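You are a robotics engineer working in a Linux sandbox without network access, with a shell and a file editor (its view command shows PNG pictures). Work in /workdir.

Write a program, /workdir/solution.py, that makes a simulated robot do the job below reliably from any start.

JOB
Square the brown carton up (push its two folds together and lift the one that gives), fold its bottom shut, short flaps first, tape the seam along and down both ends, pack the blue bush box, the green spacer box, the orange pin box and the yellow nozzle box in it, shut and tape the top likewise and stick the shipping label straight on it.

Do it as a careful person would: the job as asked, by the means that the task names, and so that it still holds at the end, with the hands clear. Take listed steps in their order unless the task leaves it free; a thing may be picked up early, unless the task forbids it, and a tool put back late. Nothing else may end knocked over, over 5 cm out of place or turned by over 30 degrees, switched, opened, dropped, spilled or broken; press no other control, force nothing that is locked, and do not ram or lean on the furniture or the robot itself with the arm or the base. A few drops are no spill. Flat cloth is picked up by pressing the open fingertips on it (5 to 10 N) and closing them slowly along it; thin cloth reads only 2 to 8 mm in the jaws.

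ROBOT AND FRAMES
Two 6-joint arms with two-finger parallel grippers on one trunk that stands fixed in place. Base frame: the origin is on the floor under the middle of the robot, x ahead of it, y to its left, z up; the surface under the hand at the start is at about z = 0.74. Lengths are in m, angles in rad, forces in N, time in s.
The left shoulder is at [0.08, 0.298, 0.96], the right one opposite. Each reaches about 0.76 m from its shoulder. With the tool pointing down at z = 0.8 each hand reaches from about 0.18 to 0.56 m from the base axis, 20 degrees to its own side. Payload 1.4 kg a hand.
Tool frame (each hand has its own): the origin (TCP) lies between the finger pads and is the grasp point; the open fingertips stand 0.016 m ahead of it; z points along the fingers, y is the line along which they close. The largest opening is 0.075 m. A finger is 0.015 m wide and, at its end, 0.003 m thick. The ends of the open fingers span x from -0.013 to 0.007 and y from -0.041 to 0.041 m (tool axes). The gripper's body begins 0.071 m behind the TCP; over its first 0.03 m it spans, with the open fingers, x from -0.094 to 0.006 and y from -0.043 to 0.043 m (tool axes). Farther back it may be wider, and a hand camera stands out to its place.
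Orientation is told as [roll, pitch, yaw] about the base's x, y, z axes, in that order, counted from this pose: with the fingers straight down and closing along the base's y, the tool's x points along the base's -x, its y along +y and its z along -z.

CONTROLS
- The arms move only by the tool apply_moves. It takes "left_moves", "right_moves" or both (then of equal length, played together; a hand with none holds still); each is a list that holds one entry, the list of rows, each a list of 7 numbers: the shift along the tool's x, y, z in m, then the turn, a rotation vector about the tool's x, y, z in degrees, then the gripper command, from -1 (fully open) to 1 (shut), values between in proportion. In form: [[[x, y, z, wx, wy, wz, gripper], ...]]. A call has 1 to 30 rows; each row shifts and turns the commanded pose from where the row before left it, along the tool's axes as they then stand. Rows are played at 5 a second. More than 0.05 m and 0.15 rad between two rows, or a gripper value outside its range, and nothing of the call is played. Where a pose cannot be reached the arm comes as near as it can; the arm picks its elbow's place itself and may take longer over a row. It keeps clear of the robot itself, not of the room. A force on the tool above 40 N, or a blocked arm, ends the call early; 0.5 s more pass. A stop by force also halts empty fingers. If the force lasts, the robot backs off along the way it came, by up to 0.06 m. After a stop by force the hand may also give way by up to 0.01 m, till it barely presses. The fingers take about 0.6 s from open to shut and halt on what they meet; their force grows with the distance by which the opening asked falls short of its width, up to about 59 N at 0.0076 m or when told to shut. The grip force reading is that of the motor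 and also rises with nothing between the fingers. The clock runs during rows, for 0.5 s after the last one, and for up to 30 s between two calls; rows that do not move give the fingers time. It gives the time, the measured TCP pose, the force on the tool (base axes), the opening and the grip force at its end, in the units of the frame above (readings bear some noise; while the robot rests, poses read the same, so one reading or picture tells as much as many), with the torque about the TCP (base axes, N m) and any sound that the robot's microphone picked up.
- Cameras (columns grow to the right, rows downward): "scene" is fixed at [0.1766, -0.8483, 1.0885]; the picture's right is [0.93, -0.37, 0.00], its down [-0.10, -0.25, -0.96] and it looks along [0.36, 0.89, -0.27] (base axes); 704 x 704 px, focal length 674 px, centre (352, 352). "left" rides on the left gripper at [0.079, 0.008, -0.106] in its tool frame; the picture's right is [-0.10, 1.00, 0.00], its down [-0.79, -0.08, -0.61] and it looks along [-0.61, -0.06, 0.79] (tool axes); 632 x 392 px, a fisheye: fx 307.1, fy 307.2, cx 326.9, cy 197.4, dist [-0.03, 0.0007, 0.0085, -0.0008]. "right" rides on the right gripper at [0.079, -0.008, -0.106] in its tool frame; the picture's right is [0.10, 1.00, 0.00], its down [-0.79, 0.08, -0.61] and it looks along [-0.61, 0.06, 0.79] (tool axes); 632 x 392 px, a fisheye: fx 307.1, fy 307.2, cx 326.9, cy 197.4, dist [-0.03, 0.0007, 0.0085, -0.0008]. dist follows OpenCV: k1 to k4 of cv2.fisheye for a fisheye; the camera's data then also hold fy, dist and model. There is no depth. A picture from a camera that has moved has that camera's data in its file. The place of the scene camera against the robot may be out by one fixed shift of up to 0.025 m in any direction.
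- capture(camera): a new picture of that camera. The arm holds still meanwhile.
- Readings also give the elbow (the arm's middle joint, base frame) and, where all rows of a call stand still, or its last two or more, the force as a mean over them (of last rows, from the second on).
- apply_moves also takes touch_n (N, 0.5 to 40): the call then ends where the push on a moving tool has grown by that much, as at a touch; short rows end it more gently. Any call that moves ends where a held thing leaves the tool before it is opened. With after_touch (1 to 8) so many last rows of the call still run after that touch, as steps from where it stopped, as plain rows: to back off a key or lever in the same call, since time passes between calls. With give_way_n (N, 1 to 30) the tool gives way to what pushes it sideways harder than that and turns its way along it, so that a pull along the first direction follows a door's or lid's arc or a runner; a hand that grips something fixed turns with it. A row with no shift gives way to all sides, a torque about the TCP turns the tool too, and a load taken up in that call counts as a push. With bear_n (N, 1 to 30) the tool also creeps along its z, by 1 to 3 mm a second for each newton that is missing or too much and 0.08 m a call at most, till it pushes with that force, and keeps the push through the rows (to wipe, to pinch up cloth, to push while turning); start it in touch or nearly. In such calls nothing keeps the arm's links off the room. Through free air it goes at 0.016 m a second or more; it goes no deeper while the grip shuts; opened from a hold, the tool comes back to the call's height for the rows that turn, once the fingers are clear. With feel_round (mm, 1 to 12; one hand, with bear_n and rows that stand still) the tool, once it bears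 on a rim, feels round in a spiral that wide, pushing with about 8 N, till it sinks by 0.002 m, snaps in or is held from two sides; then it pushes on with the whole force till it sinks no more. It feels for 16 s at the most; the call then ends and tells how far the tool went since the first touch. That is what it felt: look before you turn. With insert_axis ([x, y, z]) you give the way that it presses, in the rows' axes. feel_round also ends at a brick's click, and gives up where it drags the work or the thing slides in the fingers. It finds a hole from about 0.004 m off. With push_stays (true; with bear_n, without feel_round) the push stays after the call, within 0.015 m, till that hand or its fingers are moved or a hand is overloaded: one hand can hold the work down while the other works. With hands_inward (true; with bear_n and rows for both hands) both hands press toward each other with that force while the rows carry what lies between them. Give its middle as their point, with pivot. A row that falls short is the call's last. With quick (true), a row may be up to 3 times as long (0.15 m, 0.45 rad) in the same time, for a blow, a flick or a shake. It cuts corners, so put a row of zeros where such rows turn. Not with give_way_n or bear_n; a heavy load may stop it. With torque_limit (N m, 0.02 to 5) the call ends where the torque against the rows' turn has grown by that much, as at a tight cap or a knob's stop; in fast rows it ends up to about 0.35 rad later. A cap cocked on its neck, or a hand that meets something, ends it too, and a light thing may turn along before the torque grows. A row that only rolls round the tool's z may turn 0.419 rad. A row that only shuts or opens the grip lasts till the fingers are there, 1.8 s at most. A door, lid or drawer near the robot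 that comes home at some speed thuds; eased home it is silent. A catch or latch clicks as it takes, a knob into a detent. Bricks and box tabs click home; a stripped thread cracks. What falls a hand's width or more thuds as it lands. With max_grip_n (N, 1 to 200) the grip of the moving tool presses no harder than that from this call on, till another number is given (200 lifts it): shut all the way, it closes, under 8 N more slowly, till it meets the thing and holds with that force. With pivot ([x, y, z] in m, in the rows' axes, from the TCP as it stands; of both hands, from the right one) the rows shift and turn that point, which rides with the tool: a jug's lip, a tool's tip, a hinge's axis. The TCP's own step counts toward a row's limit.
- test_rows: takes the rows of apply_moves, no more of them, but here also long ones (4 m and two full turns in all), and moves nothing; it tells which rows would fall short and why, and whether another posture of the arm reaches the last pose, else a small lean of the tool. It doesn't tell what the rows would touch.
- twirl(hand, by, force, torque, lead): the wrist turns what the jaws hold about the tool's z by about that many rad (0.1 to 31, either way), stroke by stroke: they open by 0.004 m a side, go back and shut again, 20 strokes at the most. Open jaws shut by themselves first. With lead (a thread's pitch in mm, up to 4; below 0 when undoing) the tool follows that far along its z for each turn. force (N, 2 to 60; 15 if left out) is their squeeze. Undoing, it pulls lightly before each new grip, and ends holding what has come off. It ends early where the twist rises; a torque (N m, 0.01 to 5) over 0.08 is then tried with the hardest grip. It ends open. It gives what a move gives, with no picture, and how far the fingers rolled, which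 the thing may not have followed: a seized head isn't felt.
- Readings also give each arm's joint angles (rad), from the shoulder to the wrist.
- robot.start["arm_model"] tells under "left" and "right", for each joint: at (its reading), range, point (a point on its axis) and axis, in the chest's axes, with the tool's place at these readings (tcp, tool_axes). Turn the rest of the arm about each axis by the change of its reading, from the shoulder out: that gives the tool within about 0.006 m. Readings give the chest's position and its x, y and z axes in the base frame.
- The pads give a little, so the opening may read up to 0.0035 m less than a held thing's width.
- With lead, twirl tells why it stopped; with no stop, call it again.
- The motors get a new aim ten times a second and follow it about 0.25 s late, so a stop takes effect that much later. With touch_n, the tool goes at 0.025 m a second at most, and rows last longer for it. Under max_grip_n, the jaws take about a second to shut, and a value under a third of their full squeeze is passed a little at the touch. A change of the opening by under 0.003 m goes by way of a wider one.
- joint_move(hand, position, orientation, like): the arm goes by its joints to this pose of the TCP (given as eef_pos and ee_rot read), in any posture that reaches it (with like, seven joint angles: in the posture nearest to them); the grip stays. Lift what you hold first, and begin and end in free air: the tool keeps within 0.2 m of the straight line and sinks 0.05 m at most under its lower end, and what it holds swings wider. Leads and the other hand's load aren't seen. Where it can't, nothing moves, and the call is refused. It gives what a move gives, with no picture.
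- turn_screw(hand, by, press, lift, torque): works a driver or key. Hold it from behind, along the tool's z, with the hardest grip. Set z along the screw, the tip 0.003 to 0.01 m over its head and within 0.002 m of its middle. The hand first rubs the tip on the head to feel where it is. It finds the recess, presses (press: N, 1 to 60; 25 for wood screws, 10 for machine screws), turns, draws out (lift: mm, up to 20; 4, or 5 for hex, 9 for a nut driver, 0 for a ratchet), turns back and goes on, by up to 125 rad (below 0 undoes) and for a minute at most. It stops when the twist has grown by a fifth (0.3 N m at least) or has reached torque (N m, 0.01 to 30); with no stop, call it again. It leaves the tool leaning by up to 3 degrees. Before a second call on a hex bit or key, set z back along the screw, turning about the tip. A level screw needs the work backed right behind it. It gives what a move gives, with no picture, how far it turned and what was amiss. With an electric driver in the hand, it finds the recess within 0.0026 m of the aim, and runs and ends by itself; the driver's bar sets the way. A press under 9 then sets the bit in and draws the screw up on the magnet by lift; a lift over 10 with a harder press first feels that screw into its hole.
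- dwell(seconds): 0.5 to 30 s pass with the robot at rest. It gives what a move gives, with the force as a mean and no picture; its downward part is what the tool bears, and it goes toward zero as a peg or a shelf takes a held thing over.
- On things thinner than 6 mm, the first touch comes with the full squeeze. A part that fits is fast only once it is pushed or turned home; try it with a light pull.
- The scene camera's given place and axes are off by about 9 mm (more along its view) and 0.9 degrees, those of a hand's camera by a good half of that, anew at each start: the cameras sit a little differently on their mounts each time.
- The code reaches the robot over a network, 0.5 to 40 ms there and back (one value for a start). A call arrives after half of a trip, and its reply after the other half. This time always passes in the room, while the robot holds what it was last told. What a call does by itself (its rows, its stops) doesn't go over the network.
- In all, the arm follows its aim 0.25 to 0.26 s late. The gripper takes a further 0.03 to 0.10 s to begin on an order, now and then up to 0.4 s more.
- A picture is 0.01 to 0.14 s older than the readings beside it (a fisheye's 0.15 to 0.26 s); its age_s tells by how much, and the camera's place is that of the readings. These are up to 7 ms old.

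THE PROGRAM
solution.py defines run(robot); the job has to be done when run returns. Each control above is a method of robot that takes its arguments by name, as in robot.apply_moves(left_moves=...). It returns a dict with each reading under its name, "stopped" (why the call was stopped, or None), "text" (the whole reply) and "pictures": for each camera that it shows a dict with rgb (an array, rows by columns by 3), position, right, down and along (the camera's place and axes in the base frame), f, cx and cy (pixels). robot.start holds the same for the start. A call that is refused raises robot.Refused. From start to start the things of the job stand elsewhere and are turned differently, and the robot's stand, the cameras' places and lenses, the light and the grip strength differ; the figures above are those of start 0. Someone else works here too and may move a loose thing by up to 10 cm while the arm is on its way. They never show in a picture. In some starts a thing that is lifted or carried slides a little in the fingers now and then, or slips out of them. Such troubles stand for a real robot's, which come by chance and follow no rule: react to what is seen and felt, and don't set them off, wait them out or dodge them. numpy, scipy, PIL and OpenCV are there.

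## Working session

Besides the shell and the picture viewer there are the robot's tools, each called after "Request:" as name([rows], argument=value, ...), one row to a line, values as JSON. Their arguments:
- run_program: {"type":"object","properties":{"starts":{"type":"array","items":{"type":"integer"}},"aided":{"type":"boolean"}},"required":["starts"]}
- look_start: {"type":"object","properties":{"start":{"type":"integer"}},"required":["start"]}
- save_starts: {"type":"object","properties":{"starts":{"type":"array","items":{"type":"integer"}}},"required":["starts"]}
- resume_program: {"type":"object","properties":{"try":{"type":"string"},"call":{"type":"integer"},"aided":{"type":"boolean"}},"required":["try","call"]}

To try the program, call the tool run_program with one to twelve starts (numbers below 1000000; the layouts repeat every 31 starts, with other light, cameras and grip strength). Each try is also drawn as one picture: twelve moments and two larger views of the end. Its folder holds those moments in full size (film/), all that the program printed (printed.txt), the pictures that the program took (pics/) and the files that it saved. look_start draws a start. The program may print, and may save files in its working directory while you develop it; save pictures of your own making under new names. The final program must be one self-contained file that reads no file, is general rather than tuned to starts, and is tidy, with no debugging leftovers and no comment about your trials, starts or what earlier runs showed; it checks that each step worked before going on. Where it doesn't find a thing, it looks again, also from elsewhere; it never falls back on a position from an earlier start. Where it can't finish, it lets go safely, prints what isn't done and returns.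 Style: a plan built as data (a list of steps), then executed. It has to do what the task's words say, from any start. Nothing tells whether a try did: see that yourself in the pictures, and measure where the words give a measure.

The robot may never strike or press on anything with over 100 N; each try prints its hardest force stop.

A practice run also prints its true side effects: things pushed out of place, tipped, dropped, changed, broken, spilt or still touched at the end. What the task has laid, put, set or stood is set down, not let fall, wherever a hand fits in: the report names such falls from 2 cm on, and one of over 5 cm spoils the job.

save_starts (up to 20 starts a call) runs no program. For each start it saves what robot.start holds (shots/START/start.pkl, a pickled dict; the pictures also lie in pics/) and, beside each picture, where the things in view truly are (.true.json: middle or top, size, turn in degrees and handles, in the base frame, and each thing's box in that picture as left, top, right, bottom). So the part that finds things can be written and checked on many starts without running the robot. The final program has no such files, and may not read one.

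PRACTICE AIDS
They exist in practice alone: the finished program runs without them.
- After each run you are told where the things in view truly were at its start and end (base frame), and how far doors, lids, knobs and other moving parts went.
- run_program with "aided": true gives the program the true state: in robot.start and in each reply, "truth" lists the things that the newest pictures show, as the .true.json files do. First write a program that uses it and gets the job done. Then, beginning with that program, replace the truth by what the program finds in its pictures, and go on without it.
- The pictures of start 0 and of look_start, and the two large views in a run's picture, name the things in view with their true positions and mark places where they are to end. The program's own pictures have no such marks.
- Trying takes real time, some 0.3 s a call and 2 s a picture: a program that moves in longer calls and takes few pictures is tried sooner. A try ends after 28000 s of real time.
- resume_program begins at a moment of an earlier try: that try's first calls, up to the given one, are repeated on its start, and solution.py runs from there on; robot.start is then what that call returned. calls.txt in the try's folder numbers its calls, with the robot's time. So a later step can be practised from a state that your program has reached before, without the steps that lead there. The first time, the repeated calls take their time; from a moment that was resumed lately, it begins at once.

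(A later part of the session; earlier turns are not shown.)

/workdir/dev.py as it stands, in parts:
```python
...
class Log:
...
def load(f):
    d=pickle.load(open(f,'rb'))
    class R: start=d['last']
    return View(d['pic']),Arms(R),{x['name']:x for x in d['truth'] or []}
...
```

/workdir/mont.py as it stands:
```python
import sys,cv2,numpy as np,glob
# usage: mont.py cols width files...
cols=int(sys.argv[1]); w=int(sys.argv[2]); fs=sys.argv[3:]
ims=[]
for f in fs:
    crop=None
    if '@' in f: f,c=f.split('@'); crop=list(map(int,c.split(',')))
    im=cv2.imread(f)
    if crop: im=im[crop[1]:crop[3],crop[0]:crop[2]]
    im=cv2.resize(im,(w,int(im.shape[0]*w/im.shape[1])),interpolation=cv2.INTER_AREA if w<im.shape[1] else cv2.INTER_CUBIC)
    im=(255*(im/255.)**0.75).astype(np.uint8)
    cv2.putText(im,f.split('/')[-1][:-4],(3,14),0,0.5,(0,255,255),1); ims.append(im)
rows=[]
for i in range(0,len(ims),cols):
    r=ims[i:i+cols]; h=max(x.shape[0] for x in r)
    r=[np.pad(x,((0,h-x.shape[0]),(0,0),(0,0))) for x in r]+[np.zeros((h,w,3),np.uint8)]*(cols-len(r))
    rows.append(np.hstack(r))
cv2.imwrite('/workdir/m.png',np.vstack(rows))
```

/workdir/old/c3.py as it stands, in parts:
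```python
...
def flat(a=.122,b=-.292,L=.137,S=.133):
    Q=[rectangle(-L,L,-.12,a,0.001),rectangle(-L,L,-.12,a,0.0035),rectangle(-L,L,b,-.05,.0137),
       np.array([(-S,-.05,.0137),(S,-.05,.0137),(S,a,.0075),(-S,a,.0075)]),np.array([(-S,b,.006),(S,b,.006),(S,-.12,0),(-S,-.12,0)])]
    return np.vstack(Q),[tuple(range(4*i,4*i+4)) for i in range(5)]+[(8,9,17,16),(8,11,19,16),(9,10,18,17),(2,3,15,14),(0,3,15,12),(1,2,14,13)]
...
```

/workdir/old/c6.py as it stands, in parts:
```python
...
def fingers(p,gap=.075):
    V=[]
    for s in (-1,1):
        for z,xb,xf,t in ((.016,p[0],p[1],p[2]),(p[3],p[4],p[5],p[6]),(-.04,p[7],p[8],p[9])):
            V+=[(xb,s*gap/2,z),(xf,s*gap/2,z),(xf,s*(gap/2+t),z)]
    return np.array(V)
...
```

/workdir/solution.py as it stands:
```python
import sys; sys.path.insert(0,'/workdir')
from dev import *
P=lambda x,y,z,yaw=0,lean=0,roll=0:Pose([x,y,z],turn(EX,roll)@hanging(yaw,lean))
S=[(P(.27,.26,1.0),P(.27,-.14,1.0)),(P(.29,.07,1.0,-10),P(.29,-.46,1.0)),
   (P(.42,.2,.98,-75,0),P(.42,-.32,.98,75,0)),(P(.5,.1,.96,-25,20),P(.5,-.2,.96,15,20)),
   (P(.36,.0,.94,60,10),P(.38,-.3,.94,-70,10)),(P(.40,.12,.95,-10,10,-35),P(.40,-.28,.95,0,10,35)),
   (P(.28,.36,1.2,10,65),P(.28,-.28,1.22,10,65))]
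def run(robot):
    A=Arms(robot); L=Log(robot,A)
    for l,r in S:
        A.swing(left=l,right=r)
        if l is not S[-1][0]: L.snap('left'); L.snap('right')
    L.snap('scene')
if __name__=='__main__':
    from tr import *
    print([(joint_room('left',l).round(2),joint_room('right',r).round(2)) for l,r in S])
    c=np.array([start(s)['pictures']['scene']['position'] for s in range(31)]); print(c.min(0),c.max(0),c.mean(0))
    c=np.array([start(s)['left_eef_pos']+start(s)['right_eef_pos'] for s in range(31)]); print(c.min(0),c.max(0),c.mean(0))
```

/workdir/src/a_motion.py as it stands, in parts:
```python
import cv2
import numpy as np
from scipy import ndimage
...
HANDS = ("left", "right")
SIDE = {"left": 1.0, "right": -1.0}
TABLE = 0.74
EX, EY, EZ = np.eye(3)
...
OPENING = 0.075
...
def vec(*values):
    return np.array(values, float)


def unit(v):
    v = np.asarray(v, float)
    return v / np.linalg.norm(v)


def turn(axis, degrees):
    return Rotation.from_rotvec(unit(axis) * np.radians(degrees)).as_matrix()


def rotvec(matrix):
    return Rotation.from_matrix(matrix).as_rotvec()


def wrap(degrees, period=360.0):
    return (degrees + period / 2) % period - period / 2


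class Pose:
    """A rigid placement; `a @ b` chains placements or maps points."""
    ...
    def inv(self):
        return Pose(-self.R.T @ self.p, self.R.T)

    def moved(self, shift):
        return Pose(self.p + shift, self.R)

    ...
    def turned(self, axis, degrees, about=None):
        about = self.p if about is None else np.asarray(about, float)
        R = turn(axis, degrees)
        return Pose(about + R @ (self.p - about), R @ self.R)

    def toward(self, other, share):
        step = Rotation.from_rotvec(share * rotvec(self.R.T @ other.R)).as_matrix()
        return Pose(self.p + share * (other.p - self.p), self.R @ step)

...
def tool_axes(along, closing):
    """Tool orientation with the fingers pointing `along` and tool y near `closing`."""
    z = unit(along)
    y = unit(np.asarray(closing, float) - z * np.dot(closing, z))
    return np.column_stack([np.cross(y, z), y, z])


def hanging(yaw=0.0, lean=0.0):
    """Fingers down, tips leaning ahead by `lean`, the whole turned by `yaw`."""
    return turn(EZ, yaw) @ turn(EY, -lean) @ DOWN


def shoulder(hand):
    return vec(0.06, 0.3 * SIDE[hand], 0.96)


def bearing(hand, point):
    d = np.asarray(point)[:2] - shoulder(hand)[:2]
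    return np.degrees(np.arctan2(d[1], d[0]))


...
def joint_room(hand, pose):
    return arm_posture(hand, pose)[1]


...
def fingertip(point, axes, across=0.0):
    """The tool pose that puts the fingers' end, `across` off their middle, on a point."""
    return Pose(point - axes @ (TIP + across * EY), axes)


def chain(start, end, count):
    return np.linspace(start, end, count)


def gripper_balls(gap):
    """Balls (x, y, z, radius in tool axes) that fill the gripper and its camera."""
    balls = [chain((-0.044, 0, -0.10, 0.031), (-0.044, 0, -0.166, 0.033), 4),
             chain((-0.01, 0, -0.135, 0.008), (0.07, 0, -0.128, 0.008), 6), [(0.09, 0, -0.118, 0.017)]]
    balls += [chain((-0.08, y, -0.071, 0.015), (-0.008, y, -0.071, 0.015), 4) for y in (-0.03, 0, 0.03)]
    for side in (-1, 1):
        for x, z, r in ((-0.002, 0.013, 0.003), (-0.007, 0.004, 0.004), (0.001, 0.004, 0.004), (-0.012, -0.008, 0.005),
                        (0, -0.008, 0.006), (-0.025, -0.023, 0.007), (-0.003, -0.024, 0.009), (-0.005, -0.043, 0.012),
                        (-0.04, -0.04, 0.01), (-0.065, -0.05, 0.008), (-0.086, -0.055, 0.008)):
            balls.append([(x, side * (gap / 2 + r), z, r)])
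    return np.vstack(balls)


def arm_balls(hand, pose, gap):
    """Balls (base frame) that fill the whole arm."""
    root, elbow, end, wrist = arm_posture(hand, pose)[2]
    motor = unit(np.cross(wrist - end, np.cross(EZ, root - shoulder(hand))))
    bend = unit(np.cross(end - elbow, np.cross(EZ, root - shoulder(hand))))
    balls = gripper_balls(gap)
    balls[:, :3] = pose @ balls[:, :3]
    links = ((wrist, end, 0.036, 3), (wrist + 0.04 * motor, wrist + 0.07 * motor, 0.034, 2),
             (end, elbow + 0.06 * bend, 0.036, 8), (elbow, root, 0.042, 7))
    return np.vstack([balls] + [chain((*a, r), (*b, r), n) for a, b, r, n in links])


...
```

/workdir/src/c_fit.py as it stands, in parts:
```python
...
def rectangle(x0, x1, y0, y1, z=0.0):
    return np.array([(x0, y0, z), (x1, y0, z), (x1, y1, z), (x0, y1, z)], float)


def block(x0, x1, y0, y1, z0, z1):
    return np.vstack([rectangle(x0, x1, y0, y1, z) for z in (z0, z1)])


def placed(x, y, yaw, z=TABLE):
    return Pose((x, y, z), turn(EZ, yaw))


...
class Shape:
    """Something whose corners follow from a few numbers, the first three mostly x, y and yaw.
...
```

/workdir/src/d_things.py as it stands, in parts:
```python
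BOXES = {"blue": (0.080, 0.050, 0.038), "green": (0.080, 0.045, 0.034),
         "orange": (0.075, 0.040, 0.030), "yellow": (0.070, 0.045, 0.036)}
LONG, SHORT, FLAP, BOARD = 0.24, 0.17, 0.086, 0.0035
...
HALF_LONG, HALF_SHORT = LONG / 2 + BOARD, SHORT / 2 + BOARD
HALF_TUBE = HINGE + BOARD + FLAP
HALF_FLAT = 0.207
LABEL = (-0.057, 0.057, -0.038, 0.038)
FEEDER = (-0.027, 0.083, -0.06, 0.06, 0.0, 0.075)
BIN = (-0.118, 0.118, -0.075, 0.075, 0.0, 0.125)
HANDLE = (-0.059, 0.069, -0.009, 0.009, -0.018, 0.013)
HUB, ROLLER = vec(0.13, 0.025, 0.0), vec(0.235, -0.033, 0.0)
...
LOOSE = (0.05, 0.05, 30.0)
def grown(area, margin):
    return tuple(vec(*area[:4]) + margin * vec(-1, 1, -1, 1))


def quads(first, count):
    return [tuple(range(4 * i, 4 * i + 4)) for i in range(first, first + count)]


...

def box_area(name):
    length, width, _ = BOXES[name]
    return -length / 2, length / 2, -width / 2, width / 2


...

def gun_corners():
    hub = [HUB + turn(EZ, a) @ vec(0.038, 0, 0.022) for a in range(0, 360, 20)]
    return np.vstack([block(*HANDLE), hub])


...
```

```bash
cd /workdir && grep -l "\.036" runs/*/solution.py; for r in 007 008; do cat runs/${r}_start0/solution.py | grep -v '^import\|^from'; done; cut -c1-210 runs/009_start0/printed.txt | grep -v NOTE | head -30; cut -c1-200 runs/011_start0/printed.txt; python3 mont.py 5 380 $(ls runs/009_start0/0*scene.png | sed 's/$/@100,200,560,600/') $(ls runs/011_start0/0*scene.png runs/022_start0/0[0-2]*scene.png | sed 's/$/@100,200,560,600/')
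```

```text
runs/019_start0/solution.py
runs/020_start0/solution.py
runs/021_start0/solution.py
def tip(p,R): return Pose(p,R).ahead(-0.016)
def run(robot):
    A=Arms(robot); L=Log(robot,A)
    RL=lambda t:turn(EX,-t)@hanging(0,5); RR=lambda t:turn(EX,t)@hanging(0,5)
    X=.44
    A.swing(left=tip([X,.087,.82],RL(10)),right=tip([X,-.35,.82],RR(20)),left_gap=0,right_gap=0)
    A.play([dict(left=tip([X,.087,.741],RL(10)),right=tip([X,-.35,.741],RR(20)))],speed=.08); L.show()
    A.play([dict(left=tip([X,.060,.740],RL(10)),right=tip([X,-.33,.741],RR(20)))],speed=.03); L.show(); L.carton()
    def at(a,r=.158): 
        return dict(left=tip([X,.060+min(a,30)*.0003,.740],RL(min(35,max(10,a-60)))),right=tip([X,-.169-r*np.cos(np.radians(a)),.738+r*np.sin(np.radians(a))],RR(min(35,20+a))))
    A.play([at(5),at(10)],speed=.03); L.show(); L.carton()
    A.play([at(a) for a in (20,30,45)],speed=.08); L.show(); L.carton(); L.snap('scene')
    A.play([at(a) for a in (60,75,90)],speed=.08); L.show(); L.carton(); L.snap('scene')
    A.play([at(a) for a in (75,60,45)],speed=.08); L.carton(); L.snap('scene')
    A.play([at(a) for a in (60,75,90,105,115)],speed=.08); L.show(); L.carton(); L.snap('scene')
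    A.play([at(a) for a in (105,90,75,60)],speed=.08); L.carton(); L.snap('scene')
    A.last=robot.dwell(seconds=5); L.carton()
def tip(p,R): return Pose(p,R).ahead(-0.016)
def run(robot):
    A=Arms(robot); L=Log(robot,A)
    RL=lambda t:turn(EX,-t)@hanging(0,5); RR=lambda t:turn(EX,t)@hanging(0,5)
    X=.44
    A.swing(left=tip([X,.087,.82],RL(10)),right=tip([X,-.35,.82],RR(20)),left_gap=0,right_gap=0)
    A.play([dict(left=tip([X,.087,.739],RL(10)),right=tip([X,-.35,.741],RR(20)))],speed=.08)
    A.play([dict(left=tip([X,.06,.739],RL(12)),right=tip([X,-.33,.741],RR(22)))],speed=.03); L.show(); L.carton()
    for i in range(1,8):
        A.play([dict(left=tip([X,.06-.005*i,.739],RL(12+1.5*i)),right=tip([X,-.33+.005*i,.75+.003*i],RR(22+1.5*i)))],speed=.03); L.show(); L.carton()
        a=[x['now'] for x in A.last['truth'] if x['name'].endswith('right wall')][0]
        if a>10: break
    L.snap('scene')
    def at(a,r=.158): 
        return dict(left=tip([X,.065,.741],RL(min(30,max(15,a-60)))),right=tip([X,-.169-r*np.cos(np.radians(a)),.738+r*np.sin(np.radians(a))],RR(min(35,20+a))))
    A.play([at(a) for a in (25,35,45)],speed=.08); L.show(); L.carton(); L.snap('scene')
    A.play([at(a) for a in (60,75,90)],speed=.08); L.show(); L.carton(); L.snap('scene')
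    A.play([at(a) for a in (75,60,45)],speed=.08); L.carton(); L.snap('scene')
    A.play([at(a) for a in (60,75,90,105,115)],speed=.08); L.show(); L.carton(); L.snap('scene')
    A.play([at(a) for a in (105,90,75,60)],speed=.08); L.carton(); L.snap('scene')
    A.last=robot.dwell(seconds=5); L.carton()
 t=4 |l p[426  94 755] e[1 0 1] r[0 0 0] F[1 2 3] w0.0 |r p[ 423 -357  766] e[-1  5  7] r[1 0 0] F[ 0  0 11] w15.6 
 t=6 |l p[425  87 755] e[ 0 12  1] r[3 0 0] F[0 8 7] w0.0 |r p[ 423 -344  762] e[-2  3  2] r[1 0 0] F[ 0 -1  2] w15.9 
 c[0.45, -0.045, 0.742] t0 in[0.405, -0.045, 0.829] y-90.0 bbf=0 bw=178 lbf=0 ltf=0 lw=2 rbf=-0 rtf=-0 rw=2
2.0 t=7 |l p[425  68 757] e[0 4 0] r[1 0 0] F[2 2 2] w0.0 |r p[ 424 -339  765] e[-1 -3 -1] r[-1  0  0] F[ 2 -3  0] w16.1 
2.0 t=8 |l p[424  66 757] e[ 0 13 -5] r[3 0 0] F[-4  7  3] w0.0 |r p[ 428 -338  766] e[  3 -13  -6] r[-4 -1  1] F[ 0 -6  0] w16.4 
2.0 t=9 |l p[424  63 758] e[ 0 20 -9] r[6 0 0] F[ 2 10  2] w0.0 |r p[ 430 -338  768] e[  6 -23 -11] r[-7 -2  2] F[  3 -10  -1] w16.6 
2.2 t=10 |l p[424  61 758] e[ -1  28 -14] r[8 0 0] F[ 2 13  4] w0.0 |r p[ 433 -338  769] e[  8 -33 -17] r[-10  -3   2] F[  3 -14  -1] w17.0 
2.8 t=11 |l p[423  59 758] e[ -1  36 -19] r[11  0  1] F[ 5 17  6] w0.0 |r p[ 435 -337  770] e[ 10 -42 -23] r[-13  -4   3] F[  3 -17   0] w17.2 
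3.7 t=13 |l p[422  56 758] e[ -3  42 -25] r[13  0  1] F[ 0 24  6] w0.0 |r p[ 438 -337  773] e[ 14 -52 -28] r[-16  -5   4] F[ -2 -20   1] w17.5 
3.9 t=14 |l p[422  53 758] e[ -3  49 -31] r[15  0  2] F[ 5 26  9] w0.0 |r p[ 441 -337  774] e[ 16 -61 -35] r[-19  -7   4] F[  0 -24   1] w17.8 
4.5 t=15 |l p[421  50 759] e[ -4  55 -37] r[17  1  2] F[ 3 30  8] w0.0 |r p[ 446 -338  776] e[ 21 -71 -42] r[-22  -9   5] F[  5 -28   1] w18.1 
 c[0.455, -0.062, 0.742] t0 in[0.411, -0.065, 0.828] y-86.0 bbf=0 bw=176 lbf=0 ltf=0 lw=4 rbf=-0 rtf=-0 rw=4
 t=17 |l p[422  79 756] e[-2  4  1] r[1 1 0] F[-1  5  5] w0.0 |r p[ 427 -316  847] e[  2 -19 -10] r[-5 -2  2] F[  4 -11   0] w16.5 
 c[0.449, -0.039, 0.761] t9 in[0.404, -0.026, 0.847] y-89.0 bbf=0 bw=173 fbf=0 lbf=0 ltf=0 lw=7 rbf=-0 rtf=0 rw=7
 t=20 |l p[423  83 755] e[-2  9  0] r[2 0 0] F[-1  7  6] w0.0 |r p[ 425 -171  925] e[ 1 14 22] r[ 6  1 -1] F[ 1 -3 19] w15.1 
 c[0.449, -0.038, 0.743] t1 in[0.404, -0.039, 0.83] y-89.0 bbf=0 bw=92 fbf=0 lbf=0 ltf=0 lw=88 rbf=-0 rtf=0 rw=88
 c[0.448, -0.036, 0.742] t0 in[0.404, -0.037, 0.828] y-90.0 bbf=0 bw=147 fbf=0 lbf=0 ltf=1 lw=33 rbf=-0 rtf=0 rw=33
 t=23 |l p[424 233 949] e[ 1  0 -5] r[-2 -1  1] F[-4 -1 -1] w75.0 |r p[ 424 -148  945] e[-2 11  6] r[4 1 0] F[ 2  2 19] w73.7 
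 c[0.448, -0.061, 0.742] t0 bbf=0 btf=0 bw=83 fbf=0 lbf=0 ltf=1 lw=97 rbf=-0 rtf=0 rw=97
108.1 t=24 |r p[ 424 -118  939] e[-1 11  2] r[4 0 1] F[ 2  3 16] w73.7 
130.6 t=25 |r p[ 423 -103  908] e[ -2  -4 -21] r[-2  0  1] F[-1  2  3] w74.7 
135.0 t=26 |r p[421 -83 897] e[ -4 -12 -19] r[-4  0  1] F[ 2 -8 21] w74.4 
135.1 t=27 |r p[420 -52 890] e[-5 -6 -8] r[0 1 0] F[ 0 -9 30] w73.8 
watch right wall [0.5, 0.5, 0.5, 0.5, 1, 1, 2, 2, 4, 8] [90.5, 76.6, 76.0, 76.0, 76.0, 76.0, 76.0, 76.0, 76.0, 76.0, 76.0]
 c[0.445, -0.072, 0.742] t0 in[0.401, -0.07, 0.828] y-92.0 bbf=0 btf=0 bw=104 fbf=0 lbf=0 ltf=1 lw=76 rbf=-0 rw=76
```

View /workdir/m.png

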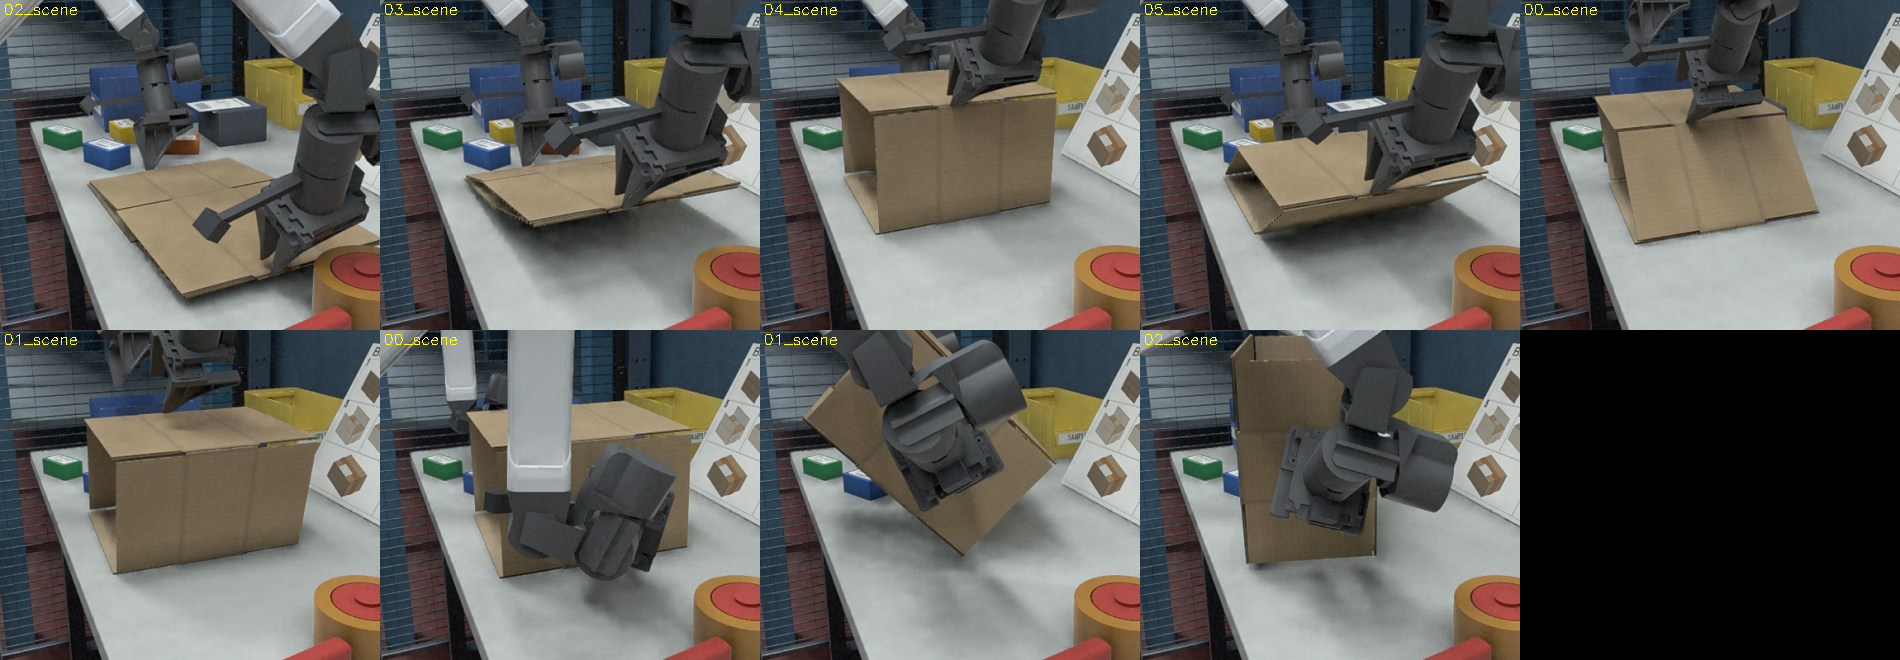

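```bash
cd /workdir && cat runs/021_start0/solution.py | grep -v '^import\|^from'; cut -c1-190 runs/021_start0/printed.txt; tail -2 runs/022_start0/printed.txt; grep -h "rw=" runs/03[013]_start0/printed.txt | cut -c1-170 | sed -n '1p;3p;6p;8p'
```

```text
X=.445; g=.036
def dirn(a): return vec(0,np.cos(np.radians(a)),np.sin(np.radians(a)))
def cradle(h,P,lo,hi,tilt,lean=2):
    # lo, hi: slope of the two faces below horizontal, going inward
    s=SIDE[h]; R=turn(EX,-s*tilt)@hanging(0,lean)
    u=lambda a:dirn(-a)*vec(0,-s,1)
    lo=max(lo,90-tilt)
    a,b=np.linalg.solve(np.column_stack([-u(lo),u(hi)])[1:],(-s*g*R[:,1])[1:])
    return fingertip(P+u(lo)*max(a-.004,.005),R,s*g/2)
def at(th,ro,H):
    l=vec(X,H,.7435)+.24*dirn(ro); r=vec(X,H,.7435)+.17*dirn(180-th+ro)
    d=unit(r-l)*.005*np.sin(np.radians(min(th,90)))
    return dict(left=cradle('left',l-d,ro,ro-th,np.interp(ro,[0,40,90,135],[30,38,38,30]),np.interp(ro,[0,90,135],[2,10,24])),
                right=cradle('right',r+d,th-ro,-ro,np.interp(ro,[0,60],[25,45])))
def run(robot):
    A=Arms(robot); L=Log(robot,A)
    a=lambda:ang(A,'right wall')
    l=lambda d,z:fingertip(vec(X,.075+d,z),turn(EX,-30)@hanging(0,2),g/2); r=lambda d,z:fingertip(vec(X,-.335-d,z),turn(EX,25)@hanging(0,2),-g/2)
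    A.swing(left=l(.008,.80),right=r(.008,.8),left_gap=g,right_gap=g)
    A.play([dict(left=l(.008,.742),right=r(.008,.746))],speed=.08)
    A.play([dict(left=l(-.010,.740),right=r(-.010,.744),rows=3)],speed=.05); L.show()
    F=22
    A.play([dict(left=loaded('left',l(-.005,.743),vec(0,-F,0)),right=loaded('right',r(-.005,z),vec(0,F,0)),rows=2) for z in (.748,.748,.775)],speed=.08); L.show(str(a()))
    if a()<4: return
    for ps in ([(25,0,-.165),(40,10,-.15)],[(55,35,-.10)],[(70,62,-.06)],[(85,83,-.02)]):
        legs=[at(*p) for p in ps]
        for leg in legs:
            z=(leg['right']@vec(0,-g/2,.016))[2]; leg['right']=leg['right'].moved([0,0,max(0,.743-z)])
        A.play(legs,speed=.1); L.show(); L.carton(); L.snap('scene')
    for t in (105,120,135,150):
        A.go('left',at(t,t,-.02)['left'],speed=.08); L.show(str(a()),['left']); 
        if t==105: L.snap('scene');A.go('right',A.aim['right'].moved([0,-.04,.005]),A.aim['right'].moved([0,-.2,.12]))
    L.snap('scene');L.carton()
    for t in (120,100,85):
        A.go('left',at(t,t,-.02)['left'].moved([0,.01,.01]),speed=.08); L.show(str(a()),['left'])
    A.go('left',A.aim['left'].moved([0,.1,.04])); watch(A,'right wall',[1,1,2,4]); L.carton(); L.snap('scene')
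if __name__=='__main__':
    for p in [(30,0,-.165),(45,20,-.15),(60,55,-.10),(75,75,-.06),(90,90,-.02),(120,120,-.02),(135,135,-.02),(150,150,-.02)]:
        print(p,[(x.p,joint_room(h,x).round(2)) for h,x in at(*p).items()])
 t=5 |l p[443  61 764] e[0 4 2] r[1 0 0] F[-4  3  3] w36.1 |r p[ 443 -318  765] e[ 0 -3 -1] r[-1  0  1] F[ 2 -2  0] w36.1 
13.3 t=7 |l p[446  55 770] e[ -1  40 -27] r[13  0  1] F[-1 17  0] w37.3 |r p[ 440 -311  799] e[  7 -44 -26] r[-13  -4   4] F[  0 -17   1] w37.2 
 t=9 |l p[442  84 801] e[ 0  4 -3] r[2 0 0] F[ 3  1 -2] w36.1 |r p[ 443 -294  842] e[ 0 -6 -3] r[-2  0  0] F[ 2 -3 -1] w36.1 
 c[0.452, -0.021, 0.782] t11 in[0.423, -0.013, 0.875] y-91.0 bbf=0 bw=174 fbf=0 lbf=0 ltf=0 lw=6 rbf=-0 rtf=0 rw=6
 t=10 |l p[442 103 892] e[ 0 12 -8] r[4 0 1] F[-2  5 -1] w36.4 |r p[ 447 -271  812] e[  4 -15  -8] r[-5 -1  1] F[ 0 -6 -1] w36.5 
 c[0.454, 0.001, 0.837] t14 in[0.422, -0.018, 0.927] y-90.0 bbf=0 bw=174 fbf=0 lbf=0 ltf=0 lw=6 rbf=-0 rtf=-0 rw=6
 t=12 |l p[440  72 954] e[ -1  28 -14] r[8 0 1] F[-2 14  4] w36.8 |r p[ 449 -259  766] e[  7 -32 -19] r[-10  -3   2] F[  2 -18   1] w37.1 
 c[0.455, -0.013, 0.871] t28 in[0.411, -0.055, 0.948] y-89.0 bbf=-1 btf=-0 bw=178 lbf=0 ltf=0 lw=2 rbf=1 rtf=-0 rw=2
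   NOTE heard: thud
   NOTE stopped in row 3 (right hand): the force on the tool passed its limit at 44 N (the readings are from after the stop); the commanded pose is now the measured one
 t=13 |l p[441  76 955] e[0 0 0] r[0 0 0] F[2 0 1] w36.0 |r p[ 450 -257  764] e[0 0 0] r[0 0 0] F[ 1 -1  1] w37.1 stopped in row 3 (right hand): the force on the tool passed its limit at 44 
 c[0.455, 0.022, 0.769] t7 in[0.412, 0.011, 0.856] y-88.0 bbf=-0 btf=-1 bw=178 lbf=0 lw=2 rbf=1 rtf=1 rw=2
2.0 t=16 |l p[439 -86 995] e[ 0 -5  9] r[-2  0  0] F[-1  1  0] w36.0 
UNREACH right [ 0.45  -0.457  0.884] (array([-0.531,  1.111,  0.616,  1.669,  1.037, -0.644]), np.float64(-0.13255489846395485))
   NOTE right hand out of reach, approached as far as the arm can: row 7 (row 7: joint 4 at its end (1 is at the shoulder); short by 0.019 m and 0.0 rad)
2.0 t=19 |l p[ 441 -142  974] e[ 3 -6 12] r[-2  0  0] F[ 3 -3  1] w36.0 
2.0 t=20 |l p[ 438 -191  937] e[ 2 -7 13] r[-2  0  0] F[-4  4 -2] w36.0 
2.0 t=22 |l p[ 439 -220  888] e[ 2 -9 15] r[-2  0  0] F[-4  5 -1] w36.0 
 c[0.455, 0.024, 0.769] t7 in[0.412, 0.013, 0.856] y-88.0 bbf=-0 btf=-1 bw=178 fbf=0 rbf=1 rtf=1 rw=2
2.0 t=24 |l p[ 441 -132  983] e[ 3 -5 10] r[-2  0  0] F[ 5 -6  1] w36.0 
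None t=26 |l p[ 444  -57 1006] e[ 4 -6  7] r[-2  0  0] F[ 2 -2  1] w36.0 
None t=27 |l p[ 442    3 1006] e[ 2 -5  4] r[-2  0  0] F[ 2 -2  1] w36.0 
watch right wall [1, 1, 2, 4] [2.0, 2.0, 2.0, 2.0, 2.0]
 c[0.455, 0.024, 0.769] t7 in[0.412, 0.013, 0.856] y-88.0 fbf=0 lbf=0 ltf=0 lw=2 rbf=1 rw=2
 c[0.333, -0.066, 0.876] t90 in[0.415, -0.092, 0.921] y-108.0 bbf=0 btf=0 bw=87 lbf=0 ltf=1 lw=93 rbf=-0 rtf=0 rw=93
watch right wall [1, 3] [92.8, 92.8, 92.8]
 c[0.425, -0.04, 0.877] t90 bbf=-1 btf=0 bw=92 fbf=1 ftf=1 lbf=67 lw=88 rbf=69 rtf=0 rw=88
 c[0.425, -0.033, 0.876] t90 bbf=-1 btf=0 bw=92 fbf=1 ftf=0 lbf=95 ltf=1 lw=88 rbf=98 rw=88
 c[0.428, -0.044, 0.878] t91 bbf=-1 btf=2 bw=92 fbf=65 ftf=0 lbf=90 lw=88 rbf=98 rtf=0 rw=88
 c[0.416, -0.047, 0.876] t90 in[0.403, -0.132, 0.921] y172.0 bbf=90 btf=-2 bw=88 fbf=90 ftf=4 lbf=90 ltf=1 lw=92 rbf=98 rtf=0 rw=92
```

```bash
cd /workdir && python3 - <<'E'
s=open('src/a_motion.py').read()
s=s.replace("import cv2\n","from functools import lru_cache, partial\nfrom itertools import product\n\nimport cv2\n",1)
s=s.replace("def gripper_balls(gap):","@lru_cache(maxsize=64)\ndef gripper_balls(gap):")
s=s.replace('''    balls = gripper_balls(gap)
    balls[:, :3] = pose @ balls[:, :3]
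''','')
s=s.replace("np.vstack([balls] + [chain((*a","np.vstack([carried(pose, gripper_balls(gap))] + [chain((*a")
s=s.replace('''def arm_balls(''','''def carried(pose, balls):
    return np.c_[pose @ balls[:, :3], balls[:, 3]]


def arm_balls(''')
# faster helpers
s=s.replace('''def turn(axis, degrees):
    return Rotation.from_rotvec(unit(axis) * np.radians(degrees)).as_matrix()
''','''def turn(axis, degrees):
    return cv2.Rodrigues(unit(axis) * np.radians(degrees))[0]


def sin(degrees):
    return np.sin(np.radians(degrees))


def cos(degrees):
    return np.cos(np.radians(degrees))
''')
open('src/a_motion.py','w').write(s)
s=open('src/d_things.py').read()
a=s.index('def box_area'); b=s.index('def gun_corners')
s=s[:a]+'''def box_area(size):
    return -size[0] / 2, size[0] / 2, -size[1] / 2, size[1] / 2


def box_outline(name, size):
    """Corners and parts of a box; one that lies the right way up shows its white label."""
    corners = np.vstack([block(*box_area(size), 0, size[2]), rectangle(*grown(box_area(size), -0.006), size[2])])
    return corners, [(name, BLOCK_FACES)] + [("white", quads(2, 1))] * (size == BOXES[name])


def box_shape(name, size, floor, values):
    corners, parts = box_outline(name, size)
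    return Shape(lambda v: placed(*v, floor) @ corners, parts, values, LOOSE)


def box_layers(name, size, floor):
    area, z = box_area(size), size[2] + floor - TABLE
    inner = grown(area, -0.007)
    return [(name, z, 2, area, grown(area, -0.006)), (name, z, -1, inner), ("white", z, 0.5, inner),
            (name, z, -0.5, grown(area, 0.02), grown(area, 0.004))]


'''+s[b:]
open('src/d_things.py','w').write(s)
E
cat > src/e_poses.py <<'E'


CRADLE_GAP = 0.036
CLAMP_GAP = 0.05


def cradle(hand, tube, angle=0.0, off=0.0, lean=5.0):
    """The half-open fingers round a fold of the lying carton, whose end walls stand at `angle`.

    `tube` is the middle of the wall on the table; `off` moves the fingers outward."""
    if hand == "left":
        tilt, tip = 30.0, vec(0, LONG / 2 + off, 0.001)
    else:
        tilt, depth = np.interp(angle, (0, 20), (25, 35)), np.interp(angle, (0, 15, 90), (0, 0.009, 0.015))
        slope = max(angle, 90 - tilt)
        fold = vec(0, -LONG / 2 - SHORT * cos(angle) - BOARD * sin(angle), 0.005 + SHORT * sin(angle))
        tip = fold + vec(0, depth * cos(slope) / sin(slope) - off, -depth)
    axes = turn(EX, -SIDE[hand] * tilt) @ hanging(0, lean + 12 * sin(min(angle, 90)))
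    return tube @ fingertip(tip, axes, SIDE[hand] * CRADLE_GAP / 2)


def clamp(hand, middle, half, pitch, slant):
    """Both fingertips on a wall `half` beside `middle`, turned by `pitch` about the line between the hands."""
    inward, ahead = -SIDE[hand] * EY, vec(sin(pitch), 0, -cos(pitch))
    axes = tool_axes(sin(slant) * inward + cos(slant) * ahead, np.cross(ahead, inward))
    return middle @ fingertip(-half * inward, axes)


def watching(hand, target, radius=0.24, z=1.1, aside=0.0):
    """A pose near the shoulder from which the hand's camera sees the target clear of the fingers."""
    place = shoulder(hand) + turn(EZ, bearing(hand, target) + aside) @ vec(radius, 0, z - 0.96)
    yaw = np.degrees(np.arctan2(*(target - place)[1::-1]))
    for lean in range(-10, 80, 2):
        pose = Pose(place, hanging(yaw, lean))
        x, _, along = pose.inv() @ target - CAMERA
        if -x < 0.4 * along and joint_room(hand, pose) > 0.1:
            break
    return pose


def box_grips(size, ways):
    """For each (lean, roll, skew, shift) and either end: its cost, the pose that takes a box and how it then sits."""
    grips = []
    for (lean, roll, skew, shift), end in product(ways, (0, 180)):
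        tip = turn(EZ, end) @ vec(shift + 0.01 * sin(lean), 0, max(0.013, size[2] - 0.02) + 0.006 * sin(lean) ** 2)
        take = fingertip(tip + 0.01 * abs(sin(roll)) * EZ, turn(EZ, end + skew) @ turn(EX, roll) @ hanging(0, lean))
        cost = abs(lean - 22) / 20 + (roll / 12) ** 2 + (skew / 15) ** 2 + (shift / 0.015) ** 2
        grips.append((cost, take, fingertip(tip, hanging(end, lean))))
    return sorted(grips, key=lambda grip: grip[0])


PACKING_WAYS = tuple(product((22, 30), (0, -10, 10, -18, 18), (0, -18, 18), (0, -0.012)))
ANY_WAYS = tuple(product((-10, 5, 22, 35, 45, 52, 57), (0, -10, 10, -20, 20), (0, -20, 20), (0, 0.012, -0.012, -0.022)))


def backed_off(pose, distance):
    """The pose drawn back and up within the plane between the fingers."""
    up = unit(EZ - pose.R[:, 1] * pose.R[2, 1])
    return pose.moved(distance * unit(up - pose.R[:, 2]))
E
sed -i 's/^TIP = .*/TIP = np.array([0.0, 0.0, 0.016])\nCAMERA = np.array([0.079, 0.0, -0.106])/' src/a_motion.py
cat > src/f_bench.py <<'E'


class Block:
    """A cuboid to keep clear of."""

    def __init__(self, pose, bounds):
        self.pose, self.bounds = pose, vec(*bounds)
        self.local = pose.inv()

    def clearance(self, balls):
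        at = self.local @ balls[:, :3]
        beyond = np.maximum(self.bounds[::2] - at, at - self.bounds[1::2])
        return np.min(np.linalg.norm(np.maximum(beyond, 0), axis=1) + np.minimum(beyond.max(1), 0) - balls[:, 3])

    def rim(self):
        """Points round its sides, as balls without size."""
        corners = rectangle(*self.bounds[:5])
        points = np.linspace(corners, np.roll(corners, 1, 0), 4, endpoint=False).reshape(-1, 3) + 0.005 * EZ
        return np.c_[self.pose @ points, np.zeros(len(points))]


def box_block(place, size):
    return Block(place, (*box_area(size), 0, size[2]))


def flat_block(place):
    return Block(place, (-HALF_TUBE, HALF_TUBE, -HALF_FLAT, HALF_FLAT, 0, 0.012))


def standing_block(place, margin=0.0):
    return Block(placed(*place.p[:2], place.yaw), (*grown(box_area((2 * HALF_LONG, 2 * HALF_SHORT)), margin), 0, 0.19))


def tube_of(flat):
    return flat.moved(flat.R @ EY * (HALF_FLAT - LONG / 2 - 0.002))


def flat_of(tube):
    return tube.moved(tube.p - tube_of(tube).p)


class Bench:
    """What is known of the table and the things on it, and where there is room."""

    def __init__(self):
        self.edge = self.end = None
        self.bin = self.feeder = self.gun = self.gun_home = self.flat = None
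        self.boxes, self.sizes = {}, dict(BOXES)
        self.carton = None
        self.squaring = self.work = None

    def obstacles(self, *skip):
        found = {"table": Block(Pose(), (self.edge, 1.5, -1, 1, 0, TABLE - 0.003)),
                 "stand": Block(Pose(), (-0.3, 0.16, -0.4, 0.4, 0, 0.88)),
                 "board": Block(Pose((self.edge + 0.455, 0, TABLE), turn(EY, 25)), (0, 0.1, -0.6, 0.3, 0, 0.4)),
                 "bin": Block(self.bin, BIN), "feeder": Block(self.feeder, FEEDER),
                 "label": Block(self.feeder, (*LABEL, FEEDER[5] - 0.01, FEEDER[5])),
                 "rolls": Block(placed(*self.gun_home.p[:2], 0), (-0.06, 0.22, -0.3, -0.1, 0, 0.05)),
                 "gun": self.gun and Block(self.gun, (HUB[0] - 0.05, 0.19, -0.045, 0.08, 0, 0.058)),
                 "handle": self.gun and Block(self.gun, (HANDLE[0], 0.25, -0.04, 0.01, 0, 0.05)),
                 "carton": self.carton}
        found.update({name: box_block(place, self.sizes[name]) for name, place in self.boxes.items()})
        return [thing for name, thing in found.items() if thing and name not in skip]

    def fixtures(self):
        return self.obstacles("table", "carton", *BOXES)

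    def choose_places(self):
        """Pick where the carton is squared up, and where it is folded, taped and packed."""
        fixed, x = self.fixtures(), max(0.39, self.edge + 0.12)

        def squaring_room(tube):
            hands = [margin(h, cradle(h, tube, off=0.012), CRADLE_GAP, fixed) for h in HANDS]
            hands += [max(margin(h, clamp(h, tube.moved(0.11 * EZ), HALF_LONG + 0.03, 60, slant), CLAMP_GAP, fixed)
                          for slant in (40, 55)) for h in HANDS]
            rims = [chain((-HALF_TUBE, y, z, 0), (HALF_TUBE, y, z, 0), 8)
                    for y, z in ((-0.3, 0.01), (0.12, 0.01), (0.19, 0.07), (0.24, 0.12))]
            swept = carried(tube, np.vstack(rims))
            rooms = np.minimum(hands + [thing.clearance(swept) for thing in fixed], 0.025)
            return rooms.sum() + 3 * rooms.min() - 0.05 * np.hypot(*(tube.p[:2] - (x + 0.02, -0.17))) - 2e-4 * abs(tube.yaw)

        self.squaring = max((placed(x + ahead, y, yaw) for ahead in (-0.02, 0, 0.02) for yaw in (-14, -7, 0, 7)
                             for y in np.arange(-0.24, 0, 0.02)), key=squaring_room)

        def work_room(place):
            rim = standing_block(place).rim() + (0, 0, 0.04, 0)
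            near = min(thing.clearance(rim) for thing in fixed)
            stretch = np.linalg.norm((place.p - shoulder("left"))[:2])
            return min(near, 0.05) - max(stretch - 0.54, 0) - 0.2 * abs(place.p[1] + 0.12) - 0.1 * abs(place.p[0] - x)

        self.work = max((placed(x + ahead, y, -28) for ahead in (-0.01, 0) for y in np.arange(-0.16, -0.04, 0.01)),
                        key=work_room)

    def work_space(self):
        """The room that the carton will sweep."""
        swept = [standing_block(self.work, 0.03)]
        if self.flat:
            goal, stood = flat_of(self.squaring), self.squaring.turned(EZ, -90)
            swept += [flat_block(self.flat.toward(goal, share)) for share in (0.3, 0.6)]
            swept += [flat_block(goal.moved(0.045 * goal.R[:, 1]))]
            swept += [standing_block(stood.toward(self.work, share), 0.015) for share in (0, 0.3, 0.6, 0.8)]
        return swept

    def grasps(self, hand, name, place, ways, obstacles):
        """Yield the ways to take a box, best first: the pose, the gap and how the box then sits."""
        width = self.sizes[name][1]
        for _, take, hold in box_grips(self.sizes[name], ways):
            pose = place @ take
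            if joint_room(hand, pose) > 0.08:
                for gap in (min(OPENING, width + 0.026), width + 0.015):
                    if all(clearance(hand, backed_off(pose, d), gap, obstacles) > 0.003 for d in (0, 0.03, 0.07)):
                        yield pose, gap, hold
                        break

    def well_placed(self, name, place, spare=0.0):
        """Whether a box there is out of the carton's way and can later be taken for packing."""
        rim = box_block(place, self.sizes[name]).rim()
        if min(zone.clearance(rim) for zone in self.work_space()) < spare:
            return False
        obstacles = self.obstacles("carton", name) + [standing_block(self.work, 0.01)]
        return any(self.grasps("left", name, place, PACKING_WAYS[:1] if spare else PACKING_WAYS, obstacles))

    def parking_places(self, name):
        """Yield free places for a box, handiest first."""
        others = self.obstacles("table", name)
        spots = product(np.arange(self.edge + 0.045, 0.62, 0.0125), np.arange(-0.05, self.end - 0.035, 0.0125))
        for x, y in sorted(spots, key=lambda s: np.hypot(s[0] - self.edge - 0.07, s[1] - self.end + 0.04)):
            for yaw in (0, -30, -60):
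                place = placed(x, y, yaw)
                rim = box_block(place, self.sizes[name]).rim()
                if min(thing.clearance(rim) for thing in others) > 0.022 and self.well_placed(name, place, 0.01):
                    yield place

    def relay_places(self):
        """Places on the flat carton where the right hand can leave a box for the left."""
        return [placed(*(self.flat @ vec(x, y, 0))[:2], yaw, TABLE + 0.01)
                for y in (0.14, 0.11) for x in (-0.03, 0.02, 0.07) for yaw in (0, 15, 30)]

    def route_for(self, name, hand):
        """A grasp of the box and a place where that hand can set it down, or None."""
        obstacles = self.obstacles(name)
        places = list(islice(self.parking_places(name), 60)) if hand == "left" else self.relay_places()
        for pose, gap, hold in self.grasps(hand, name, self.boxes[name], ANY_WAYS, obstacles):
            for place in places:
                if all(margin(hand, backed_off(place @ hold, d), self.sizes[name][1] + 0.014, obstacles) > 0.006
                       for d in (0.004, 0.05)):
                    return (pose, gap, hold), place
        return None


def clearance(hand, pose, gap, obstacles, load=None):
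    balls = arm_balls(hand, pose, round(gap, 3))
    if load is not None:
        balls = np.vstack([balls, carried(pose, load)])
    return min(thing.clearance(balls) for thing in obstacles)


def margin(hand, pose, gap, obstacles):
    """The lesser of the clearance and the room in the joints, a radian counting as 0.1 m."""
    return min(0.1 * joint_room(hand, pose), clearance(hand, pose, gap, obstacles))
E
sed -i 's/from itertools import product/from itertools import islice, product/' src/a_motion.py
cat > b1.py <<'E'
from dev import *
LY=pickle.load(open('layouts.pk','rb'))
LY[24]['gun'][0]=.5; LY[3]['bin'][0]=.57
def bench(s):
    o=LY[s]; B=Bench(); B.edge=o['bin'][0]-.26; B.end=o['bin'][1]+.11; B.bin=placed(*o['bin']); B.feeder=placed(*o['shipping']); B.gun=B.gun_home=placed(*o['gun'])
    B.flat=placed(*o['flat']); B.carton=flat_block(B.flat); B.boxes={n:placed(*o[n]) for n in BOXES}; return B
if __name__=='__main__':
  for s in map(int,sys.argv[1:]):
    t=time.time(); B=bench(s); B.choose_places(); o='%d e%.2f sq%s %d w%s'%(s,B.edge,B.squaring.p[:2].round(2),round(B.squaring.yaw),B.work.p[:2].round(2))
    for _ in range(7):
        todo=[n for n in BOXES if not B.well_placed(n,B.boxes[n])]
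        if not todo: break
        for h,n in product(HANDS,todo):
            r=B.route_for(n,h)
            if r: break
        if not r: o+=' STUCK %s'%[(n,B.boxes[n].p[:2].round(2).tolist()) for n in todo]; break
        g=B.boxes[n].inv()@r[0][0]
        o+=' | %s%s l%.0f r%.0f->%s'%(h[0].upper(),n[0],np.degrees(np.arccos(-r[0][2].R[2,2])),np.degrees(np.arcsin(g.R[2,1])),r[1].p[:2].round(2)); B.boxes[n]=r[1]
    print(o,'%.0fs'%(time.time()-t),flush=True)
E
export OMP_NUM_THREADS=1; (python3 b1.py $(seq 0 15) > o1.txt 2>&1 &  python3 b1.py $(seq 16 30) > o2.txt 2>&1; wait); cat o1.txt o2.txt
```

```text
0 e0.26 sq[ 0.37 -0.04] -7 w[ 0.39 -0.12] | Lb l22 r0->[0.33 0.49] 1s
1 e0.21 sq[ 0.39 -0.08] -14 w[ 0.39 -0.12] | Lg l5 r0->[0.27 0.44] 2s
2 e0.26 sq[ 0.37 -0.04] -7 w[ 0.39 -0.12] | Lb l22 r0->[0.33 0.49] | Lo l22 r0->[0.33 0.41] 2s
3 e0.31 sq[ 0.41 -0.08] -14 w[ 0.42 -0.1 ] STUCK [('orange', [0.71, 0.1])] 2s
4 e0.26 sq[ 0.39 -0.12] 0 w[ 0.39 -0.12] | Lb l5 r0->[0.32 0.34] | Ro l22 r0->[ 0.43 -0.16] | Ro l22 r0->[ 0.43 -0.16] | Ro l22 r0->[ 0.43 -0.16] | Ro l22 r0->[ 0.43 -0.16] | Ro l22 r0->[ 0.43 -0.16] | Ro l22 r0->[ 0.43 -0.16] 11s
5 e0.31 sq[ 0.45 -0.14] 0 w[ 0.42 -0.1 ] | Lb l5 r0->[0.37 0.34] | Lo l35 r0->[0.38 0.24] 2s
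6 e0.26 sq[ 0.39 -0.12] 0 w[ 0.38 -0.12] | Lb l22 r0->[0.33 0.34] | Lo l22 r0->[0.33 0.26] 2s
7 e0.26 sq[ 0.41 -0.18] -7 w[ 0.39 -0.12] | Lb l5 r0->[0.32 0.34] | Lo l22 r0->[0.32 0.24] 2s
8 e0.26 sq[ 0.37 -0.1 ] -7 w[ 0.39 -0.12] | Lb l22 r0->[0.33 0.39] | Lo l22 r0->[0.33 0.31] 2s
9 e0.26 sq[ 0.39 -0.08] -7 w[ 0.39 -0.12] | Lb l22 r0->[0.33 0.44] | Lo l22 r0->[0.3  0.19] 2s
10 e0.21 sq[ 0.37 -0.18] -14 w[ 0.39 -0.12] | Lb l22 r0->[0.27 0.34] | Ro l22 r0->[ 0.36 -0.14] | Lo l22 r0->[0.38 0.11] 5s
11 e0.26 sq[ 0.37 -0.08] -7 w[ 0.39 -0.12] 1s
12 e0.26 sq[ 0.37 -0.12] -7 w[ 0.39 -0.12] | Lb l5 r0->[0.3  0.34] | Lo l22 r0->[0.33 0.11] 2s
13 e0.21 sq[ 0.37 -0.22] -14 w[ 0.39 -0.12] | Lb l5 r0->[0.27 0.34] | Lo l52 r0->[0.41 0.06] 3s
14 e0.31 sq[ 0.41 -0.12] -14 w[ 0.42 -0.1 ] | Lb l35 r0->[0.38 0.34] | Lo l22 r0->[0.38 0.26] | Ly l52 r0->[0.46 0.12] 3s
15 e0.26 sq[ 0.39 -0.16] -7 w[ 0.39 -0.12] | Lb l22 r0->[0.33 0.34] | Lo l22 r0->[0.3 0.1] 3s
16 e0.26 sq[ 0.39 -0.16] -7 w[ 0.39 -0.12] | Lb l5 r0->[0.3  0.34] | Lo l22 r0->[0.33 0.24] 3s
17 e0.21 sq[ 0.37 -0.22] -14 w[ 0.39 -0.12] | Lb l22 r0->[0.27 0.34] | Lo l5 r0->[0.27 0.22] | Ly l52 r-20->[0.44 0.09] 4s
18 e0.31 sq[ 0.45 -0.16] 0 w[ 0.42 -0.1 ] | Lb l22 r0->[0.38 0.34] | Lo l22 r0->[0.38 0.26] | Ly l35 r0->[0.48 0.12] 2s
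19 e0.26 sq[ 0.39 -0.12] 0 w[ 0.39 -0.12] | Lb l22 r0->[0.33 0.34] | Lo l22 r0->[0.33 0.26] | Ly l5 r10->[0.32 0.17] 4s
20 e0.26 sq[ 0.41 -0.18] -7 w[ 0.39 -0.12] | Lb l22 r0->[0.33 0.34] | Ly l10 r0->[0.3  0.11] 3s
21 e0.21 sq[ 0.37 -0.12] 7 w[ 0.39 -0.12] | Lb l22 r0->[0.3  0.14] | Lo l22 r0->[0.41 0.09] STUCK [('yellow', [0.41, 0.18])] 5s
22 e0.36 sq[ 0.48 -0.16] 0 w[ 0.47 -0.05] | Lg l10 r-10->[0.4  0.34] | Lo l35 r-10->[0.42 0.15] | Ry l57 r10->[ 0.43 -0.15] | Ly l35 r0->[0.52 0.12] 5s
23 e0.31 sq[ 0.41 -0.06] -7 w[ 0.42 -0.1 ] | Lb l22 r0->[0.38 0.49] | Lo l22 r0->[0.38 0.41] 1s
24 e0.36 sq[ 0.48 -0.16] 0 w[ 0.47 -0.05] | Lb l22 r0->[0.43 0.34] | Ly l35 r0->[0.43 0.26] | Ro l45 r-20->[ 0.45 -0.18] | Lo l35 r-10->[0.53 0.12] 6s
25 e0.26 sq[ 0.37 -0.08] -7 w[ 0.39 -0.12] | Lg l22 r0->[0.33 0.49] | Lo l35 r0->[0.33 0.4 ] 2s
26 e0.36 sq[ 0.46 -0.1 ] 0 w[ 0.47 -0.05] | Lb l5 r0->[0.42 0.34] | Ly l35 r0->[0.52 0.12] | Ro l45 r0->[ 0.44 -0.16] | Ro l22 r0->[ 0.44 -0.16] | Ro l22 r0->[ 0.44 -0.16] | Ro l22 r0->[ 0.44 -0.16] | Ro l22 r0->[ 0.44 -0.16] 10s
27 e0.21 sq[ 0.37 -0.16] -7 w[ 0.39 -0.12] | Lb l22 r0->[0.27 0.39] 1s
28 e0.31 sq[ 0.41 -0.16] -7 w[ 0.42 -0.1 ] | Lb l22 r0->[0.38 0.44] 1s
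29 e0.31 sq[ 0.45 -0.16] 0 w[ 0.42 -0.1 ] | Lb l22 r0->[0.38 0.34] | Ly l22 r-10->[0.38 0.26] | Ro l52 r-10->[ 0.41 -0.16] | Lo l35 r0->[0.48 0.12] 5s
30 e0.31 sq[ 0.45 -0.12] 0 w[ 0.42 -0.1 ] | Lb l22 r0->[0.38 0.34] | Lg l22 r0->[0.38 0.26] | Lo l45 r10->[0.38 0.19] 2s
```

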